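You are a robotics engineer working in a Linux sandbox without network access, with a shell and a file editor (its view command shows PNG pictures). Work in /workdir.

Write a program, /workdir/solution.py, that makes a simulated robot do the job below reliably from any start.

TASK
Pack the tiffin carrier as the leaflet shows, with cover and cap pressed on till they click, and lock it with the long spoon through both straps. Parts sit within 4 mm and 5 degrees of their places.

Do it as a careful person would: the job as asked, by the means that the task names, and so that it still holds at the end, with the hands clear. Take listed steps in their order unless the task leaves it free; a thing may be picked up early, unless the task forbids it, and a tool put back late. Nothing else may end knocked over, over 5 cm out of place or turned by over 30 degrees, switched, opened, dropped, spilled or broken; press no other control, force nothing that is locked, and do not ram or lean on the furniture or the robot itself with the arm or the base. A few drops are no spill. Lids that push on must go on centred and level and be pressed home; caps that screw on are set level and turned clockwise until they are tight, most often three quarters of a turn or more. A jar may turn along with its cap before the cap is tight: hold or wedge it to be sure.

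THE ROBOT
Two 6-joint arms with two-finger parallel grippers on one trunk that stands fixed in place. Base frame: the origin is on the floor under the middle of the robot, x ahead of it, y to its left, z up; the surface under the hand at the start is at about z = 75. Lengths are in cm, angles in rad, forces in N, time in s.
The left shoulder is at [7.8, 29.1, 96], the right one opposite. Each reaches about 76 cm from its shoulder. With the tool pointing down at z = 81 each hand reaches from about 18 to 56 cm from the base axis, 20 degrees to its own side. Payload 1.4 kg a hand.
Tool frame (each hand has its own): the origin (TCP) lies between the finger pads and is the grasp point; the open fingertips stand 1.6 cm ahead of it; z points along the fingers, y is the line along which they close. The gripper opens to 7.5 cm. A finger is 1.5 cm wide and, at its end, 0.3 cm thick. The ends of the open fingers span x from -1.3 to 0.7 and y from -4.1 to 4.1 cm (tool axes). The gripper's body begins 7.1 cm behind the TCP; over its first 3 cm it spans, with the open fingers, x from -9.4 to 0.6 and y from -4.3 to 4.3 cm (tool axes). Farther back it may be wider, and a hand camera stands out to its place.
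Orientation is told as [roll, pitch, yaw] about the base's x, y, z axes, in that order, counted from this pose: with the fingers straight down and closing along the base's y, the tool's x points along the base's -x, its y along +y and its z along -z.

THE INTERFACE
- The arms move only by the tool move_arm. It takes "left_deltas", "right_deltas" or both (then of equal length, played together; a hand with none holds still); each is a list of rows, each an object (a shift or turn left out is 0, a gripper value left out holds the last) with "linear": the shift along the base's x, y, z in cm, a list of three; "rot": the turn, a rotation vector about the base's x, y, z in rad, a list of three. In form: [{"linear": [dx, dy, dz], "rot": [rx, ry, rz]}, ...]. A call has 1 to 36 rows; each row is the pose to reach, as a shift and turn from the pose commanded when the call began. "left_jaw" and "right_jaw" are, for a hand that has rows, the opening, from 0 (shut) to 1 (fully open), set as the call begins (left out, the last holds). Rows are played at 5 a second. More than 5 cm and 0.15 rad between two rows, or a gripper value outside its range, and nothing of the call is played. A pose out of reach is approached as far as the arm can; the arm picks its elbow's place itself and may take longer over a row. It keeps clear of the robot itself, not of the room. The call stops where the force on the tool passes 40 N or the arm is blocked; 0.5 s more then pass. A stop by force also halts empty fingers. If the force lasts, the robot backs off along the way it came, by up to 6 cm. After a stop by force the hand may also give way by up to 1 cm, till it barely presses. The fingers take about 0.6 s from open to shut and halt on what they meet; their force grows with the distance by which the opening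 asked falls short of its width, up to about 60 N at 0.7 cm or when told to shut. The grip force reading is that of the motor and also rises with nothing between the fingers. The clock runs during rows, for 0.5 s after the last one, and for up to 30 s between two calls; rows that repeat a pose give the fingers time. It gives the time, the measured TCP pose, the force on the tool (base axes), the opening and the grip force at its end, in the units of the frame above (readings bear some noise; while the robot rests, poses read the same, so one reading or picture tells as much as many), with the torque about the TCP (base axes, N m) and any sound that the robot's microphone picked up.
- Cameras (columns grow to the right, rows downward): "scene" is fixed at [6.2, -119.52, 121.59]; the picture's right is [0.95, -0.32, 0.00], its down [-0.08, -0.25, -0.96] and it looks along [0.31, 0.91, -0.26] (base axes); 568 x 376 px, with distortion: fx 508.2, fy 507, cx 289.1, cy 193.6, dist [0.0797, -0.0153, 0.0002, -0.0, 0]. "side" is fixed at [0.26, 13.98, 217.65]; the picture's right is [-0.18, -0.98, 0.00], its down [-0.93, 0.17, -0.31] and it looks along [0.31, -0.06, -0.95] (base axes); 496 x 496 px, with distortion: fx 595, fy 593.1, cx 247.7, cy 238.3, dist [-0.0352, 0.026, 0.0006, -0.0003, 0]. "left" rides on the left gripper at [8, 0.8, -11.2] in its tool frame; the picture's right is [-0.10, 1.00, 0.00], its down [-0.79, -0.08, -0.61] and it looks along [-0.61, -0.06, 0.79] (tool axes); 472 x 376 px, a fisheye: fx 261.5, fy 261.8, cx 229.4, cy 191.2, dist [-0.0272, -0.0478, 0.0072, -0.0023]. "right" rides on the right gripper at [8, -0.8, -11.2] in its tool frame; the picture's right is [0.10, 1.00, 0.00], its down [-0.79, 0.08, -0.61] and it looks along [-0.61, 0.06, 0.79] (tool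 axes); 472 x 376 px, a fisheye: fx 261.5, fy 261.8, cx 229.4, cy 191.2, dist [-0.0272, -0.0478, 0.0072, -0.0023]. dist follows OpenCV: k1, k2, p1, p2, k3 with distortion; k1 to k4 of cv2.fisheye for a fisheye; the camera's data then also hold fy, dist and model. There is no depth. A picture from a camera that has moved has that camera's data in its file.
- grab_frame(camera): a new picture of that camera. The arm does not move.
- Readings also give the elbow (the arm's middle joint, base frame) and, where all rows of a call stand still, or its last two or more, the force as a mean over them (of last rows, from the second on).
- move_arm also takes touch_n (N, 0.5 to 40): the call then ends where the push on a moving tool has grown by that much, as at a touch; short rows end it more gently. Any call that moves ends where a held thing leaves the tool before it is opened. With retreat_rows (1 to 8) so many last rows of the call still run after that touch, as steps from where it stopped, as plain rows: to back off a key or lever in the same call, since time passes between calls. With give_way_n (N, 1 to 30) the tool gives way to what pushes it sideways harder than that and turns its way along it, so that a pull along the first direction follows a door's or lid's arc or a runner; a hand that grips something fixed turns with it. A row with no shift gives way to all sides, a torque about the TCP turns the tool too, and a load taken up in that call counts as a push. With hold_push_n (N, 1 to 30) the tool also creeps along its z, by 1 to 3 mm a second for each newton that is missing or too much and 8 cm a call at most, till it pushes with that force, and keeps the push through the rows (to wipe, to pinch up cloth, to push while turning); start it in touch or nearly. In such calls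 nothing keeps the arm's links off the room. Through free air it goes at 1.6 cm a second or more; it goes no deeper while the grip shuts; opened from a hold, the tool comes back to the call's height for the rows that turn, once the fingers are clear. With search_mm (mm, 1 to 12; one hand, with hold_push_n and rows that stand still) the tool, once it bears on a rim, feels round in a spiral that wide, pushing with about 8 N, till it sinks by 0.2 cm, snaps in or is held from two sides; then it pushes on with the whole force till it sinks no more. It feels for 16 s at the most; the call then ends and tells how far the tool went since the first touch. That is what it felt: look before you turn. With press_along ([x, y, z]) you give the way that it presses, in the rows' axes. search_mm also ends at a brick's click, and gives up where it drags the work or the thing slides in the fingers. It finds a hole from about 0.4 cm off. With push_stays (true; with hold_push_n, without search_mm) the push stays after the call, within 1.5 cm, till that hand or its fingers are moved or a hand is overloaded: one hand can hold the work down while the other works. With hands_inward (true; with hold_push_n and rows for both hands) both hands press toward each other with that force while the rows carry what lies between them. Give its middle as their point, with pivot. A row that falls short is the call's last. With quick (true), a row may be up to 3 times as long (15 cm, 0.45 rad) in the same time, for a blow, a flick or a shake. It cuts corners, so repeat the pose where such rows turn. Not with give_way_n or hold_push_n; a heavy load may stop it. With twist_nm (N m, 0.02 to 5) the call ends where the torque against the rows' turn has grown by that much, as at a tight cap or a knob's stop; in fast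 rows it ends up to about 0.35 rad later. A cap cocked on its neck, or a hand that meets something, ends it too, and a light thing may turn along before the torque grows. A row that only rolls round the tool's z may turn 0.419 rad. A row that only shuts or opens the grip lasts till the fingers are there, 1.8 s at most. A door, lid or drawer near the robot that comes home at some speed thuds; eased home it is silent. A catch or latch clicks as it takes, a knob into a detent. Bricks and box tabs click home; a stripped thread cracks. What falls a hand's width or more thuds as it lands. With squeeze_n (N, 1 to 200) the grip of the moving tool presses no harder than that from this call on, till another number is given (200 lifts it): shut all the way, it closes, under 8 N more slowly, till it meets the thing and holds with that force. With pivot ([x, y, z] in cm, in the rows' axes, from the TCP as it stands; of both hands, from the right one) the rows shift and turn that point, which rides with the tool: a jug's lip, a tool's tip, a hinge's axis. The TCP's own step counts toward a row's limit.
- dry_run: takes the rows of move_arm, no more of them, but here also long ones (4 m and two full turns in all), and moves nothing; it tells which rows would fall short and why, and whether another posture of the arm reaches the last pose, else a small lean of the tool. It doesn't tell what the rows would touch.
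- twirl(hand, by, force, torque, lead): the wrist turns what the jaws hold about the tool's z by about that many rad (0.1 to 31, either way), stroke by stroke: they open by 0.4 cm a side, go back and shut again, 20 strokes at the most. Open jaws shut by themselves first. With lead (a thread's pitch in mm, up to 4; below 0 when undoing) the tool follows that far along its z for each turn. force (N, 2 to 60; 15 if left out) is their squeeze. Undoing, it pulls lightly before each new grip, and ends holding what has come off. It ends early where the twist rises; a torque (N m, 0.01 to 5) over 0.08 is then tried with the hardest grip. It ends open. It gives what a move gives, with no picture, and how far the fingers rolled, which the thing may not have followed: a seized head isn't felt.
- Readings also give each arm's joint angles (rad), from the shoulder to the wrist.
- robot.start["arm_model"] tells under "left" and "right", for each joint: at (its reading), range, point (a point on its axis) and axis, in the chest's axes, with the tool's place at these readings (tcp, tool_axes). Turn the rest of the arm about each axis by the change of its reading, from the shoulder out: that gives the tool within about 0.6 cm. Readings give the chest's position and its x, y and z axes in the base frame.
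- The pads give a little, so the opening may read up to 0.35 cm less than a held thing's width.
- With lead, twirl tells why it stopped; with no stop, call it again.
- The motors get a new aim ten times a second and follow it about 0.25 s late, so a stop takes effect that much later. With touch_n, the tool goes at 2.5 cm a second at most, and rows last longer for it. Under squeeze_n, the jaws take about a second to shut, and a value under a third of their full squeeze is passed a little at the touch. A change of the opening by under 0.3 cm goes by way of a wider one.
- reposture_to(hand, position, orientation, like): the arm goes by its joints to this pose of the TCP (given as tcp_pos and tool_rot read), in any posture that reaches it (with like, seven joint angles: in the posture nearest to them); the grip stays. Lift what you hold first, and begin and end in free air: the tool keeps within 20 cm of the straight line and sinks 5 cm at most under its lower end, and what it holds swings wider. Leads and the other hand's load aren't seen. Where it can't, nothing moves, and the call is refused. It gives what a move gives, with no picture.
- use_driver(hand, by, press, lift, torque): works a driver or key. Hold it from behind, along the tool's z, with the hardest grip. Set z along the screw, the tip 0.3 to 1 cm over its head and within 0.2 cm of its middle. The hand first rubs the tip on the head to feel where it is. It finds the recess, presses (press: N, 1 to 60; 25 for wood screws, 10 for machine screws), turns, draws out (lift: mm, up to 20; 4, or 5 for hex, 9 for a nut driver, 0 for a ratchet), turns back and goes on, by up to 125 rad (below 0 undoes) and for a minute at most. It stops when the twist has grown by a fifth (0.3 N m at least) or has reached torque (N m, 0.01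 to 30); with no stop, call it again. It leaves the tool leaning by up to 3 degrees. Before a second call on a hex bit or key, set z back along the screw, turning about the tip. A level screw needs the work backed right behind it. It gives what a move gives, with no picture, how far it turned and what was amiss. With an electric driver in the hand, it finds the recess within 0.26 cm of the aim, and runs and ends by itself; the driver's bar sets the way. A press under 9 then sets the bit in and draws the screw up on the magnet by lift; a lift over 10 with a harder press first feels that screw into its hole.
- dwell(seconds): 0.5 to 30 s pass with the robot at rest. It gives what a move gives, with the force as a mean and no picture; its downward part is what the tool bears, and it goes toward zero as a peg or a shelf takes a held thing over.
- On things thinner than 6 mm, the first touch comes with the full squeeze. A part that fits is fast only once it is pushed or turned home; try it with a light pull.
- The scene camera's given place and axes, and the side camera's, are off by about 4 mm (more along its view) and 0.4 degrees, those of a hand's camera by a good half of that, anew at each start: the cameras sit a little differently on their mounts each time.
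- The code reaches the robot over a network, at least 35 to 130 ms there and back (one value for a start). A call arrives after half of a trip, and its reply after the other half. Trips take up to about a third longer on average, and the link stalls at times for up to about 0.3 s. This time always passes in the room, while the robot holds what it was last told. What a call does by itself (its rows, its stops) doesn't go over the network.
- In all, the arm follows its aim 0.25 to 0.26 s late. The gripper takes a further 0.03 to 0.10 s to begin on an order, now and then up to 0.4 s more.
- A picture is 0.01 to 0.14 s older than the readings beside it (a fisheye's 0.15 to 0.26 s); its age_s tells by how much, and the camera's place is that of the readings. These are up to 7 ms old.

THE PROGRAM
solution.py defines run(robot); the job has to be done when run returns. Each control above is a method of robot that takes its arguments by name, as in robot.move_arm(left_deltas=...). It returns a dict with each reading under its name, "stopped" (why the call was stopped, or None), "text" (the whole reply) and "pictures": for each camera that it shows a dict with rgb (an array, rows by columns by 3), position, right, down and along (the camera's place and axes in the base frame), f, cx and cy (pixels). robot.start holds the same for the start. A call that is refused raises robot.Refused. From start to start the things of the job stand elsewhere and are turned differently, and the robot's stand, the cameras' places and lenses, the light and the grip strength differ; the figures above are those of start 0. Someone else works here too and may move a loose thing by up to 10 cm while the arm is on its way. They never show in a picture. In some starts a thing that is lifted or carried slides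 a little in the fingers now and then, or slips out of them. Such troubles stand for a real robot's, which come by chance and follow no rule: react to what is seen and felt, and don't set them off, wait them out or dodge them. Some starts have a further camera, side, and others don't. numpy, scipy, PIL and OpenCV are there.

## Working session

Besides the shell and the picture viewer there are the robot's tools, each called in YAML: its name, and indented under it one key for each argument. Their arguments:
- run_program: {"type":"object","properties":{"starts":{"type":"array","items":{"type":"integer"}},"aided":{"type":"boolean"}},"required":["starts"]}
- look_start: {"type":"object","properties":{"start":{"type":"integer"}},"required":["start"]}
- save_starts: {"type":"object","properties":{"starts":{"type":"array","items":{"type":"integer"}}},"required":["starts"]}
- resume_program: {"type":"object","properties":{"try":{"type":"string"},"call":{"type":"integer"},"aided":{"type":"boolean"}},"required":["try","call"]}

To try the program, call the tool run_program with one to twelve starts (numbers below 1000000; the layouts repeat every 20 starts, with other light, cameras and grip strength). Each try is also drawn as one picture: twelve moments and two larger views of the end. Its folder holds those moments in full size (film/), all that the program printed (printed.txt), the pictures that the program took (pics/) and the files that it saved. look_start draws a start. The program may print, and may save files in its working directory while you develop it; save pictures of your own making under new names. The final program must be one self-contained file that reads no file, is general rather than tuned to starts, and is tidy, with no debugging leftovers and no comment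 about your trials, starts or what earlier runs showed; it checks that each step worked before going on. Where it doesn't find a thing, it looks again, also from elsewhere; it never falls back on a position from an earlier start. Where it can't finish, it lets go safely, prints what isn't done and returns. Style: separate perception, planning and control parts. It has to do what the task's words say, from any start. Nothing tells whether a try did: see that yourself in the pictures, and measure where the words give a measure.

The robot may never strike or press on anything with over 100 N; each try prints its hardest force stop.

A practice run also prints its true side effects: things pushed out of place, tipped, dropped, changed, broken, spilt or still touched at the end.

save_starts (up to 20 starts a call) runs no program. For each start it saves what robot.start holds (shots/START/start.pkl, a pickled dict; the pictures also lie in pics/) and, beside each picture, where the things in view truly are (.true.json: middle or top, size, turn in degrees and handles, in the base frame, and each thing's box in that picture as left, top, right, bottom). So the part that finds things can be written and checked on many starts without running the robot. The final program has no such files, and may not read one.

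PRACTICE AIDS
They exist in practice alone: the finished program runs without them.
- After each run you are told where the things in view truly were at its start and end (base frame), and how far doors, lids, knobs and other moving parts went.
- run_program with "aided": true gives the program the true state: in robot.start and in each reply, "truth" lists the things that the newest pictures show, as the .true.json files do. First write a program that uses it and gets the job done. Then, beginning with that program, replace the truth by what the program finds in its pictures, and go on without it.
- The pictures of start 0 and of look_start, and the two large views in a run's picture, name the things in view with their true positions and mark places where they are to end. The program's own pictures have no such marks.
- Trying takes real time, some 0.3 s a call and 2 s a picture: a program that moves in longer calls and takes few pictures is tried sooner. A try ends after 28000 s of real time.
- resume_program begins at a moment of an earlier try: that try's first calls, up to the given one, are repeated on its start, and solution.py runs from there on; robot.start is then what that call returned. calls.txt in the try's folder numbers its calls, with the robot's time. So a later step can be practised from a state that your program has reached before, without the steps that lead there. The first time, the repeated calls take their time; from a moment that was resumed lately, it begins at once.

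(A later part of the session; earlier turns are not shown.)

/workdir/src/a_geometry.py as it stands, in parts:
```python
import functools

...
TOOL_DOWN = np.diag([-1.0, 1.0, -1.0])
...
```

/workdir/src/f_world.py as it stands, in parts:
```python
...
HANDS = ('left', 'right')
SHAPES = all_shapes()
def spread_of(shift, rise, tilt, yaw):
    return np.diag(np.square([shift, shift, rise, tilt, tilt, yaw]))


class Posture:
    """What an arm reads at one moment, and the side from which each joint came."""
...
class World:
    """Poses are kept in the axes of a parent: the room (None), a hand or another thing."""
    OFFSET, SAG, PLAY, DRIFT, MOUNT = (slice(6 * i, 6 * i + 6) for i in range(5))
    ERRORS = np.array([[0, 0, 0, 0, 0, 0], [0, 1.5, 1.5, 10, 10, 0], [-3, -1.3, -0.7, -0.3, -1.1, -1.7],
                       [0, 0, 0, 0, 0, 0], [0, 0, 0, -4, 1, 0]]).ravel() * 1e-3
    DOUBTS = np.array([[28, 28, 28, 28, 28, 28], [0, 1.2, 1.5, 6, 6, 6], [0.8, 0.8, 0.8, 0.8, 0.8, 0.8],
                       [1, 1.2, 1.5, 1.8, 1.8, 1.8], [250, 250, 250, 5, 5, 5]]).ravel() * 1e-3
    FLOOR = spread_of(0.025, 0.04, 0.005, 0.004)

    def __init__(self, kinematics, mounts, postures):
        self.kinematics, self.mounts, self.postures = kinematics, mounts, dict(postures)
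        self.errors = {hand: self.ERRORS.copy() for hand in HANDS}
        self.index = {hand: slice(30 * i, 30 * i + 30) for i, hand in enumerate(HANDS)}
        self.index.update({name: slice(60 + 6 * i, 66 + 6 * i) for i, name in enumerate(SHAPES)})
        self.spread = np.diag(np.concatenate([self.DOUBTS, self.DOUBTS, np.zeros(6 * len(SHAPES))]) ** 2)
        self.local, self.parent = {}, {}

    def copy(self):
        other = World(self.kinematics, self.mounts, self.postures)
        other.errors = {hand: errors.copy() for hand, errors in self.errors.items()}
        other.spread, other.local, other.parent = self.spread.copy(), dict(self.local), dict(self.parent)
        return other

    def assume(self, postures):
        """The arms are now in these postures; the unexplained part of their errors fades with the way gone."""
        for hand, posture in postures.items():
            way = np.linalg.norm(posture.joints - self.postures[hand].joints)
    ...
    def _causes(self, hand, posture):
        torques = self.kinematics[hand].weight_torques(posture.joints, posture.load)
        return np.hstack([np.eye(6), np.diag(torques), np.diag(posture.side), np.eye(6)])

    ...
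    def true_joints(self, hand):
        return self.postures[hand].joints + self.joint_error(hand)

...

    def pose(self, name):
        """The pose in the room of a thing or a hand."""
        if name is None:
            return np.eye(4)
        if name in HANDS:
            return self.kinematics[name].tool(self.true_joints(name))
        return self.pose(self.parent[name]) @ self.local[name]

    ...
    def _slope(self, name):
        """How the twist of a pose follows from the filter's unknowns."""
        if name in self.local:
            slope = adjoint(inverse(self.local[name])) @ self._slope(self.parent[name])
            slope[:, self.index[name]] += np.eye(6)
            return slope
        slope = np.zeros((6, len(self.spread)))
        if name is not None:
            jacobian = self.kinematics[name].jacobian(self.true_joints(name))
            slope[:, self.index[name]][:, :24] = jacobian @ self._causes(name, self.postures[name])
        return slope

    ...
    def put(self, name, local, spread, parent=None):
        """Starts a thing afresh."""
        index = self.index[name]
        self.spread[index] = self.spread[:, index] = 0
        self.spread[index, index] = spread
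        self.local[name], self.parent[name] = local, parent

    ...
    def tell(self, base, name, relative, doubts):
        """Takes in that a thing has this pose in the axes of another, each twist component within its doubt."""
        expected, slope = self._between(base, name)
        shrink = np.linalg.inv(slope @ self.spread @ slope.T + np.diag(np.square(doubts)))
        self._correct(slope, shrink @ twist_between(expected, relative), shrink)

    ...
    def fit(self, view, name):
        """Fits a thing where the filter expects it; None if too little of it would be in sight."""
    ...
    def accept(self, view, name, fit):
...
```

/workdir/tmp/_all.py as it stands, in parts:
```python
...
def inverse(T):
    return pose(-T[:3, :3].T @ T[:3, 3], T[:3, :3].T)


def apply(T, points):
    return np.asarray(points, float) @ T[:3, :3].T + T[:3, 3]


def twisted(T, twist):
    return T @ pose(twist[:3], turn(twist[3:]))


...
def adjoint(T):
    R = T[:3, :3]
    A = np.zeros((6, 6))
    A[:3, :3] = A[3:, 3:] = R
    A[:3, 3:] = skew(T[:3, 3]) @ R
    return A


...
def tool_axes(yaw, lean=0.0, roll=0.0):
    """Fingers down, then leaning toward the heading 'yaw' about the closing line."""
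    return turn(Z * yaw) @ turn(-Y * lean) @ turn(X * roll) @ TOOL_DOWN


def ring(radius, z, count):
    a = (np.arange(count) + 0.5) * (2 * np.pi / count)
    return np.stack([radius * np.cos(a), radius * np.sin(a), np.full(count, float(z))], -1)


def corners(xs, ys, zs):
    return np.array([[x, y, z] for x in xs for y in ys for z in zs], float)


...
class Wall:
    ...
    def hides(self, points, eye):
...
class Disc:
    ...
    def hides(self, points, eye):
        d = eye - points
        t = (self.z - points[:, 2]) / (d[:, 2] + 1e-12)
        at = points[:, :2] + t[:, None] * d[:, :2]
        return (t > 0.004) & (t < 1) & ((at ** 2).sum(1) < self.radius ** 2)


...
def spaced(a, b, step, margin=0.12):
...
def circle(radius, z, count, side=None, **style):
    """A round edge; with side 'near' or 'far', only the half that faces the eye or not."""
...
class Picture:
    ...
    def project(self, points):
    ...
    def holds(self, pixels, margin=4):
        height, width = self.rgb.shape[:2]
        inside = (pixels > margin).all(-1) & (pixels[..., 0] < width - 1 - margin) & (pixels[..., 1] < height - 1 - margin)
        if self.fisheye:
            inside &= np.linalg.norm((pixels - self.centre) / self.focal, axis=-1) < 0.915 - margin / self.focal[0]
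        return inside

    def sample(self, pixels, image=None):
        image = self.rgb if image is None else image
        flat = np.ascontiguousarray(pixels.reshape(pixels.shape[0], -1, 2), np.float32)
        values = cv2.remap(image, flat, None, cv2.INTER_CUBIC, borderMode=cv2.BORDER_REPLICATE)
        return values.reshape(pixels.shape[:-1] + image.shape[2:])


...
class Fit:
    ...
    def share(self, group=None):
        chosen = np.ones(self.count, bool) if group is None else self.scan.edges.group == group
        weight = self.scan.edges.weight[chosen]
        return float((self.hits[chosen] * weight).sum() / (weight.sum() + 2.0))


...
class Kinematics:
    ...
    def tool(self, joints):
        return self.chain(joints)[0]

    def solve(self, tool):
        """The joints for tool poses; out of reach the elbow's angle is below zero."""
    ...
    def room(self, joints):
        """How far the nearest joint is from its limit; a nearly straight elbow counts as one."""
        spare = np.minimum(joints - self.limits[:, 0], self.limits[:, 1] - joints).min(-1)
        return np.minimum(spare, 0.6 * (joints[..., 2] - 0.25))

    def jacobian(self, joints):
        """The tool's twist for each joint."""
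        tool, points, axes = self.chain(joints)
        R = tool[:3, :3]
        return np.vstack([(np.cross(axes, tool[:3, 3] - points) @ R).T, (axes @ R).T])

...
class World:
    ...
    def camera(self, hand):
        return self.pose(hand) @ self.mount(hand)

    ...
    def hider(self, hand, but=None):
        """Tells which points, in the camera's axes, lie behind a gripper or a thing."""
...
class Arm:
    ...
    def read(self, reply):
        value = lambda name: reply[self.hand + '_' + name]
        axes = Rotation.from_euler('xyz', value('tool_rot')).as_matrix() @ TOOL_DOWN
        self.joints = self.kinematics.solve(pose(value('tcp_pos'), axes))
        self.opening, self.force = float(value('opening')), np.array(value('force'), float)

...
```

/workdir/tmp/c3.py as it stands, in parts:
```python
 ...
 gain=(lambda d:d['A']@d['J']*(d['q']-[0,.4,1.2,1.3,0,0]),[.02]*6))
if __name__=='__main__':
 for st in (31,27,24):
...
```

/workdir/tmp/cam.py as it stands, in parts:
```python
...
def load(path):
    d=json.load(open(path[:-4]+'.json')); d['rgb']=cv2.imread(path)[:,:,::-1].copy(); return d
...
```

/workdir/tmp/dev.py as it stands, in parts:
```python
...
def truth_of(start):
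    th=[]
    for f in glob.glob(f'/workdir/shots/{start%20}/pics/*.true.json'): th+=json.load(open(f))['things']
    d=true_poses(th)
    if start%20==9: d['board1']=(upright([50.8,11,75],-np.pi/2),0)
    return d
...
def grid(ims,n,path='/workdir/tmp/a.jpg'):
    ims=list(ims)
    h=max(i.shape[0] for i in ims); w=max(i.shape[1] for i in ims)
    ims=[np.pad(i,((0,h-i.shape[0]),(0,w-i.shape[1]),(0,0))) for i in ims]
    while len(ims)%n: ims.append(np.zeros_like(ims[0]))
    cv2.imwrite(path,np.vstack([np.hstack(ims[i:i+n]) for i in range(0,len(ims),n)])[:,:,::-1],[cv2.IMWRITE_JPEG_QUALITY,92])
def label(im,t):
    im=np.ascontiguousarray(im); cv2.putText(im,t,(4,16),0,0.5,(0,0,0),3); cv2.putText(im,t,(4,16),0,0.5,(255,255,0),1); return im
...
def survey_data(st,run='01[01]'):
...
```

View /workdir/tmp/a.jpg

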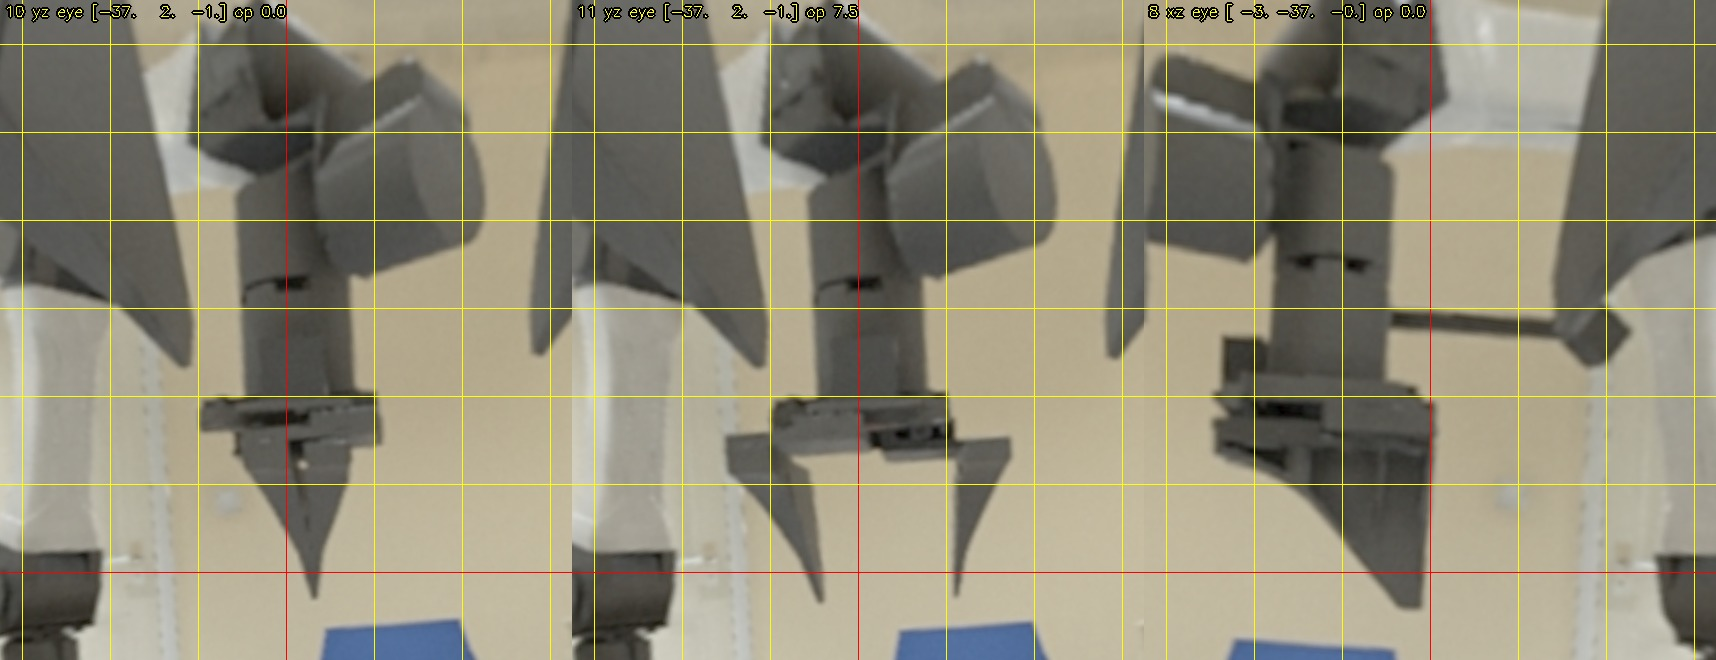

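```bash
cd /workdir && export OMP_NUM_THREADS=1 OPENBLAS_NUM_THREADS=1 && python3 - <<'E'
import re
s=open('src/f_world.py').read()
a=s.index("    OFFSET, SAG, PLAY"); b=s.index("    FLOOR =")
s=s[:a]+'''    OFFSET, SAG, PLAY, DRIFT, MOUNT, BASE = (slice(6 * i, 6 * i + 6) for i in range(6))
    ERRORS = np.array([[0, 0, 0, 0, 0, 0], [0, 1.5, 1.3, 2.5, 2.5, 0], [-2.6, -1.2, -0.4, -0.4, -0.7, -0.6],
                       [0, 0, 0, 0, 0, 0], [0, 0, 0, -3, 0, 0], [0, 0, 0, 0, 0, 0]]).ravel() * 1e-3
    DOUBTS = np.array([[18, 18, 18, 40, 40, 40], [0, 1, 1.2, 3, 3, 3], [0.7, 0.6, 0.6, 0.6, 0.6, 0.6],
                       [0.8, 0.8, 1, 1.3, 1.3, 1.3], [170, 170, 170, 4, 4, 4], [1300, 1000, 800, 8, 8, 0]]).ravel() * 1e-3
'''+s[b:]
s=s.replace("slice(30 * i, 30 * i + 30)","slice(36 * i, 36 * i + 36)").replace("slice(60 + 6 * i, 66 + 6 * i)","slice(72 + 6 * i, 78 + 6 * i)")
s=s.replace('''    def pose(self, name):
''','''    def stand(self, hand):
        """Carries poses from the axes of the arm's own model into the room."""
        foot = pose(self.kinematics[hand].base)
        return twisted(foot, self.errors[hand][self.BASE]) @ inverse(foot)

    def pose(self, name):
''')
s=s.replace("return self.kinematics[name].tool(self.true_joints(name))","return self.stand(name) @ self.kinematics[name].tool(self.true_joints(name))")
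s=s.replace('''            jacobian = self.kinematics[name].jacobian(self.true_joints(name))
            slope[:, self.index[name]][:, :24] = jacobian @ self._causes(name, self.postures[name])
''','''            arm, joints, own = self.kinematics[name], self.true_joints(name), slope[:, self.index[name]]
            own[:, :24] = arm.jacobian(joints) @ self._causes(name, self.postures[name])
            own[:, self.BASE] = adjoint(inverse(arm.tool(joints)) @ pose(arm.base))
''')
open('src/f_world.py','w').write(s)
E
cd tmp && cat > c1.py <<'E'
from dev import *
from multiprocessing import Pool
def one(st):
    res=[]
    W,views=survey_data(st); tr=truth_of(st)
    for n,(T,tilt) in tr.items(): W.put(n,T,spread_of(.06,.06,.003,.01) if not tilt else spread_of(.2,.3,.2,.05))
    for rep in range(2):
      for n in ['lid','rice','dal','bread','board1','board2','cap','cover','pot','spoon','frame']:
        for v in sorted(views,key=lambda v:np.linalg.norm(v.picture.given[:3,3]-tr[n][0][:3,3])):
            W.assume(v.postures); f=W.fit(v,n)
            if f is None: continue
            if rep: res.append((n,f.share(),f.surprise,f.count))
            if f.share()>0.55 and f.count>30: W.accept(v,n,f)
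    return W.errors,W.local,res
if __name__=='__main__':
  with Pool(2) as p: R=p.map(one,range(20,40))
  pickle.dump({st:r[:2] for st,r in zip(range(20,40),R)},open('cal.pkl','wb'))
  res=sum((r[2] for r in R),[])
  for n in SHAPES:
    a=np.array([r[1:] for r in res if r[0]==n]); print(n,len(a),np.percentile(a[:,0],[2,10,50,90]),np.percentile(a[:,1],[50,90,98]))
  E=np.array([r[0][h] for r in R for h in HANDS])*1e3
  print(E.mean(0).reshape(6,6)); print(E.std(0).reshape(6,6))
  W,_=survey_data(20)
  for x in (20,30,40,50):
   for z in (80,90,100):
    out=[]
    for y in (0,15,30):
      d=[]
      for r in R:
        W.errors=r[0]
        for h,s in (('left',1),('right',-1)):
            T=pose((x,s*y,z),tool_axes(0,0.1)); W.postures[h]=Posture(W.kinematics[h].solve(T),np.zeros(6),7.5); d.append(W.pose(h)[:3,3]-W.kinematics[h].tool(W.postures[h].joints)[:3,3])
      out.append(np.sqrt(np.mean(np.square(d),0)))
    print(x,z,*out)
E
time python3 c1.py
```

```text
frame 195 [0.73 0.8  0.89 0.93] [0.99 2.13 2.99]
dal 165 [0.63 0.68 0.77 0.87] [0.54 1.81 2.81]
rice 157 [0.65 0.74 0.86 0.93] [0.79 1.94 4.  ]
bread 123 [0.59 0.63 0.77 0.89] [0.45 1.26 1.85]
lid 103 [0.8  0.86 0.91 0.95] [0.7  1.85 2.55]
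cover 176 [0.79 0.86 0.94 0.97] [0.51 1.84 3.27]
cap 135 [0.86 0.91 0.95 0.96] [0.33 0.78 1.09]
pot 127 [0.51 0.83 0.93 0.96] [0.23 0.68 1.07]
spoon 163 [0.75 0.84 0.9  0.94] [0.36 1.1  1.84]
board1 189 [0.78 0.86 0.92 0.96] [0.37 0.99 1.53]
board2 171 [0.87 0.91 0.95 0.97] [0.6  1.16 1.62]
[[  -0.09    1.9     1.68   -3.41   -1.49   -4.14]
 [   0.      0.88    1.09    1.82    3.88    0.  ]
 [  -2.61   -1.     -0.56   -0.41   -1.43   -0.41]
 [  -0.04   -0.01    0.02    0.13    0.18    0.06]
 [ 110.37   44.89 -133.2    -2.95    0.2    -0.87]
 [  14.46  -34.71 -142.7     0.34  -13.44    0.  ]]
[[  5.77   5.7    6.26  29.93  24.35  39.58]
 [  0.     0.31   0.32   1.28   0.78   0.  ]
 [  0.22   0.2    0.29   0.31   0.33   0.26]
 [  0.11   0.06   0.13   0.25   0.59   0.17]
 [ 93.45 120.45 186.14   2.12   2.3    1.81]
 [852.33 266.24 171.22   3.02   4.54   0.  ]]
20 80 [0.45 0.89 0.4 ] [0.25 0.69 0.21] [0.14 0.19 0.17]
20 90 [0.45 0.83 0.43] [0.25 0.64 0.26] [0.12 0.21 0.22]
20 100 [0.46 0.76 0.44] [0.28 0.59 0.27] [0.13 0.23 0.22]
30 80 [0.28 0.76 0.38] [0.14 0.52 0.18] [0.14 0.15 0.14]
30 90 [0.29 0.7  0.4 ] [0.15 0.48 0.22] [0.14 0.17 0.17]
30 100 [0.31 0.64 0.4 ] [0.17 0.45 0.23] [0.14 0.18 0.18]
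40 80 [0.2  0.64 0.42] [0.13 0.4  0.21] [0.16 0.12 0.15]
40 90 [0.22 0.57 0.43] [0.13 0.37 0.24] [0.14 0.13 0.17]
40 100 [0.26 0.52 0.38] [0.13 0.34 0.24] [0.12 0.15 0.18]
50 80 [0.21 0.5  0.47] [0.14 0.33 0.31] [0.16 0.12 0.24]
50 90 [0.22 0.45 0.41] [0.11 0.29 0.32] [0.12 0.12 0.25]
50 100 [0.26 0.43 0.31] [0.15 0.27 0.26] [0.12 0.13 0.22]
real	0m46.749s
user	1m23.522s
sys	0m0.642s
```

```bash
cd /workdir && export OMP_NUM_THREADS=1 OPENBLAS_NUM_THREADS=1 && python3 - <<'E'
s=open('src/f_world.py').read()
a=s.index("    ERRORS = np"); b=s.index("    FLOOR =")
s=s[:a]+'''    ERRORS = np.array([[0, 0, 0, 0, 0, 0], [0, 0.8, 1.0, 1.8, 4, 0], [-2.6, -1.0, -0.6, -0.4, -1.4, -0.4],
                       [0, 0, 0, 0, 0, 0], [0, 0, 0, -3, 0, 0], [0, 0, 0, 0, -15, 0]]).ravel() * 1e-3
    DOUBTS = np.array([[10, 10, 10, 35, 30, 42], [0, 0.7, 0.8, 2.5, 2.5, 2.5], [0.5, 0.5, 0.5, 0.6, 0.6, 0.6],
                       [0.8, 0.8, 1, 1.3, 1.3, 1.3], [170, 170, 200, 4, 4, 4], [1100, 800, 500, 5, 7, 0]]).ravel() * 1e-3
'''+s[b:]
s=s.replace('''        self.local, self.parent = {}, {}

    def copy(self):
        other = World(self.kinematics, self.mounts, self.postures)
''','''        self.local, self.parent = {}, {}
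        for hand in HANDS:
            ahead = pose(kinematics[hand].base + (32, 0, -11), TOOL_DOWN)
            self.postures[hand] = Posture(kinematics[hand].solve(ahead), np.zeros(6), 0)
            self.tell(None, hand, ahead, (0.4, 0.4, 0.4, 1, 1, 1))
        self.postures = dict(postures)

    def copy(self):
        other = copy.copy(self)
        other.postures = dict(self.postures)
''')
open('src/f_world.py','w').write(s)
s=open('src/a_geometry.py').read().replace("import functools","import copy\nimport functools")
open('src/a_geometry.py','w').write(s)
E
cd tmp; python3 c1.py | sed -n '1,2p;12,23p;27,32p'
```

```text
frame 195 [0.73 0.8  0.88 0.93] [0.96 2.17 2.88]
dal 165 [0.63 0.68 0.77 0.87] [0.59 1.98 4.51]
[[  -0.45    3.06    1.26   -2.5    -1.61   -4.11]
 [   0.      0.72    1.04    1.94    4.7    -0.  ]
 [  -2.59   -0.92   -0.61   -0.48   -1.71   -0.35]
 [  -0.03   -0.01    0.01    0.12    0.2     0.02]
 [ 104.74   45.7   -94.72   -3.22    0.08   -0.89]
 [ -22.2   -14.41 -184.35    0.18  -14.99    0.  ]]
[[  5.68   4.96   3.19  31.82  24.33  39.56]
 [  0.     0.24   0.17   1.05   0.48   0.  ]
 [  0.19   0.17   0.27   0.34   0.31   0.3 ]
 [  0.12   0.07   0.14   0.26   0.57   0.24]
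 [102.96 106.67 217.33   2.21   2.53   1.84]
 [859.3  290.95 141.54   2.84   4.35   0.  ]]
30 80 [0.3  0.74 0.36] [0.15 0.5  0.17] [0.11 0.16 0.11]
30 90 [0.3  0.69 0.38] [0.17 0.47 0.21] [0.15 0.17 0.15]
30 100 [0.32 0.64 0.38] [0.2  0.45 0.22] [0.18 0.19 0.16]
40 80 [0.21 0.63 0.37] [0.13 0.4  0.18] [0.14 0.13 0.12]
40 90 [0.22 0.57 0.38] [0.14 0.37 0.2 ] [0.16 0.14 0.14]
40 100 [0.24 0.53 0.34] [0.15 0.35 0.2 ] [0.16 0.16 0.14]
```

```bash
cd /workdir/tmp && export OMP_NUM_THREADS=1 OPENBLAS_NUM_THREADS=1 && cat > p1.py <<'E'
from dev import *
cal=pickle.load(open('cal.pkl','rb'))
def disc(r,z,r0=0): return np.vstack([ring(q,z,14) for q in np.linspace(r0+(r-r0)/4,r,3)])
wall=np.vstack([ring(4.72,z,36) for z in (0.8,1.5,2.2)])
P={'dal':{'wall':wall,'in':disc(3.2,2.1)},'rice':{'wall':wall,'in':disc(3.2,2.1)},'bread':{'wall':wall,'in':disc(1.6,0.4)},'lid':{'top':disc(4.2,0.9,1.5)},'cap':{'top':disc(1.6,1.02)},
'cover':{'knob':disc(.55,1.42),'top':disc(4,0.22,1.8)},'pot':{'in':disc(1.0,2.05),'wall':np.vstack([ring(1.82,z,24) for z in (0.8,1.3,1.8)])},'frame':{'base':disc(4,0.32)},
'spoon':{'stem':spaced((-8,0,.17),(4,0,.17),.5),'bowl':disc(1,0.36)+(6.8,0,0)},'board1':{'top':corners(np.linspace(-14,14,8),np.linspace(-10,10,6),(0.82,))},'board2':{'top':corners(np.linspace(-14,14,8),np.linspace(-10,10,6),(0.82,))}}
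R={}; Wh=[]
for st in range(20,40):
    W,views=survey_data(st); W.errors,W.local=cal[st]; W.parent={n:None for n in W.local}
    for v in views:
        W.assume(v.postures); pic=v.picture; C=W.camera(v.hand)
        px=pic.rgb[:230:3,::3].reshape(-1,3); lg=np.log(px+12); sat=lg.max(1)-lg.min(1); ok=(sat<0.3)&(px.mean(1)>90)&(px.max(1)<250)
        white=np.median(lg[ok],0); Wh.append(white)
        for n in P:
            rel=inverse(C)@W.pose(n); eye=inverse(rel)[:3,3]
            for k,pts in P[n].items():
                at=apply(rel,pts); pix=pic.project(at); vis=pic.holds(pix)&~SHAPES[n].hides(pts,eye)&~W.hider(v.hand,n)(at)
                if vis.sum()>8:
                    c=np.log(np.maximum(pic.sample(pix[vis][None])[0],0)+12)-white
                    R.setdefault((n,k),[]).append(np.median(np.stack([c[:,0]-c[:,1],c[:,1]-c[:,2],c.max(1)],1),0))
Wh=np.array(Wh); print('white',np.percentile(np.stack([Wh[:,0]-Wh[:,1],Wh[:,1]-Wh[:,2],np.exp(Wh.max(1))],1),[0,5,50,95,100],axis=0).T)
for k,a in R.items(): print(k,len(a),*np.percentile(a,[0,5,50,95,100],axis=0).T)
E
python3 p1.py
```

```text
white [[ -0.17  -0.03   0.03   0.07   0.09]
 [ -0.06  -0.01   0.06   0.11   0.13]
 [115.71 130.65 163.86 190.38 212.11]]
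('dal', 'wall') 157 [-0.11 -0.04  0.04  0.08  0.1 ] [-0.07  0.09  0.27  0.37  0.4 ] [-1.02 -0.8  -0.63 -0.45 -0.25]
('dal', 'in') 145 [0.13 0.19 0.23 0.25 0.26] [0.4  0.58 0.89 1.04 1.11] [-0.51 -0.29 -0.12 -0.    0.02]
('bread', 'wall') 112 [-0.    0.03  0.16  0.38  0.55] [-0.03  0.02  0.1   0.28  0.34] [-0.92 -0.76 -0.58 -0.42 -0.27]
('bread', 'in') 82 [-0.05 -0.02 -0.    0.09  0.14] [-0.03 -0.01  0.02  0.04  0.06] [-0.92 -0.77 -0.11  0.02  0.05]
('cap', 'top') 130 [0.43 0.47 0.52 0.56 0.57] [0.39 0.47 0.61 0.74 0.79] [-0.28 -0.11  0.07  0.17  0.25]
('cover', 'knob') 162 [-0.53 -0.49 -0.38 -0.18 -0.01] [0.1  0.18 0.26 0.31 0.34] [-0.88 -0.65 -0.45 -0.33 -0.26]
('cover', 'top') 173 [-0.06 -0.01  0.01  0.03  0.04] [-0.    0.02  0.04  0.08  0.1 ] [-0.35 -0.12  0.09  0.19  0.24]
('pot', 'in') 109 [0.12 0.33 0.56 0.69 0.72] [-0.02  0.08  0.23  0.37  0.4 ] [-0.97 -0.79 -0.53 -0.34 -0.06]
('pot', 'wall') 131 [-0.02 -0.    0.05  0.18  0.2 ] [-0.02 -0.01  0.06  0.28  0.31] [-0.85 -0.59 -0.48 -0.3  -0.21]
('frame', 'base') 183 [-0.08 -0.02  0.01  0.03  0.04] [-0.05 -0.04  0.02  0.05  0.07] [-0.61 -0.43 -0.21  0.11  0.22]
('board1', 'top') 172 [0.09 0.14 0.17 0.19 0.2 ] [0.22 0.24 0.27 0.31 0.32] [-0.54 -0.29 -0.1  -0.01  0.04]
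('rice', 'wall') 151 [-0.04  0.01  0.05  0.12  0.19] [-0.04  0.05  0.15  0.44  0.57] [-0.66 -0.51 -0.27 -0.14 -0.05]
('rice', 'in') 137 [-0.05 -0.    0.01  0.03  0.04] [0.03 0.04 0.07 0.1  0.11] [-0.29 -0.21  0.08  0.2   0.26]
('lid', 'top') 88 [-0.35 -0.32 -0.25 -0.2  -0.19] [-0.44 -0.42 -0.36 -0.32 -0.3 ] [-0.5  -0.41 -0.18 -0.01  0.06]
('spoon', 'stem') 146 [-0.01  0.    0.04  0.09  0.1 ] [-0.03 -0.    0.05  0.11  0.13] [-0.53 -0.39 -0.16  0.06  0.13]
('spoon', 'bowl') 116 [-0.05 -0.04 -0.02  0.01  0.01] [-0.08 -0.07 -0.03  0.01  0.03] [-0.33 -0.18  0.18  0.48  0.56]
('board2', 'top') 160 [0.11 0.16 0.18 0.2  0.22] [0.23 0.25 0.29 0.32 0.33] [-0.35 -0.27 -0.05  0.06  0.14]
```

```bash
cd /workdir/tmp && export OMP_NUM_THREADS=1 OPENBLAS_NUM_THREADS=1 && cat > p2.py <<'E'
from dev import *
cal=pickle.load(open('cal.pkl','rb')); ims=[]
for n,z in (('bread',1.2),('rice',2.1),('pot',2.6)):
  for st in (20,21,22,23,24,25,28):
    W,views=survey_data(st); W.errors,W.local=cal[st]; W.parent={m:None for m in W.local}
    best=[]
    for v in views:
        W.assume(v.postures); rel=inverse(W.camera(v.hand))@W.pose(n); eye=inverse(rel)[:3,3]
        if v.picture.holds(v.picture.project(rel[:3,3]),40) and not W.hider(v.hand,n)(rel[None,:3,3])[0]: best.append((np.hypot(*eye[:2]),v,rel,eye))
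    best.sort(key=lambda b:b[0]); _,v,rel,eye=best[0]
    k=18; us=np.arange(-7*k,7*k)/k; U,V=np.meshgrid(us,us)
    im=np.clip(v.picture.sample(v.picture.project(apply(rel,np.stack([U,V,0*U+z],-1))),v.picture.raw),0,255).astype(np.uint8).copy()
    for u in range(-6,7,2):
        for w in range(-6,7,2): cv2.circle(im,((u+7)*k,(w+7)*k),1,(0,0,255),-1)
    ims.append(label(im,str(eye.round(0))))
grid(ims,7)
E
python3 p2.py
```

```text
(no output)
```

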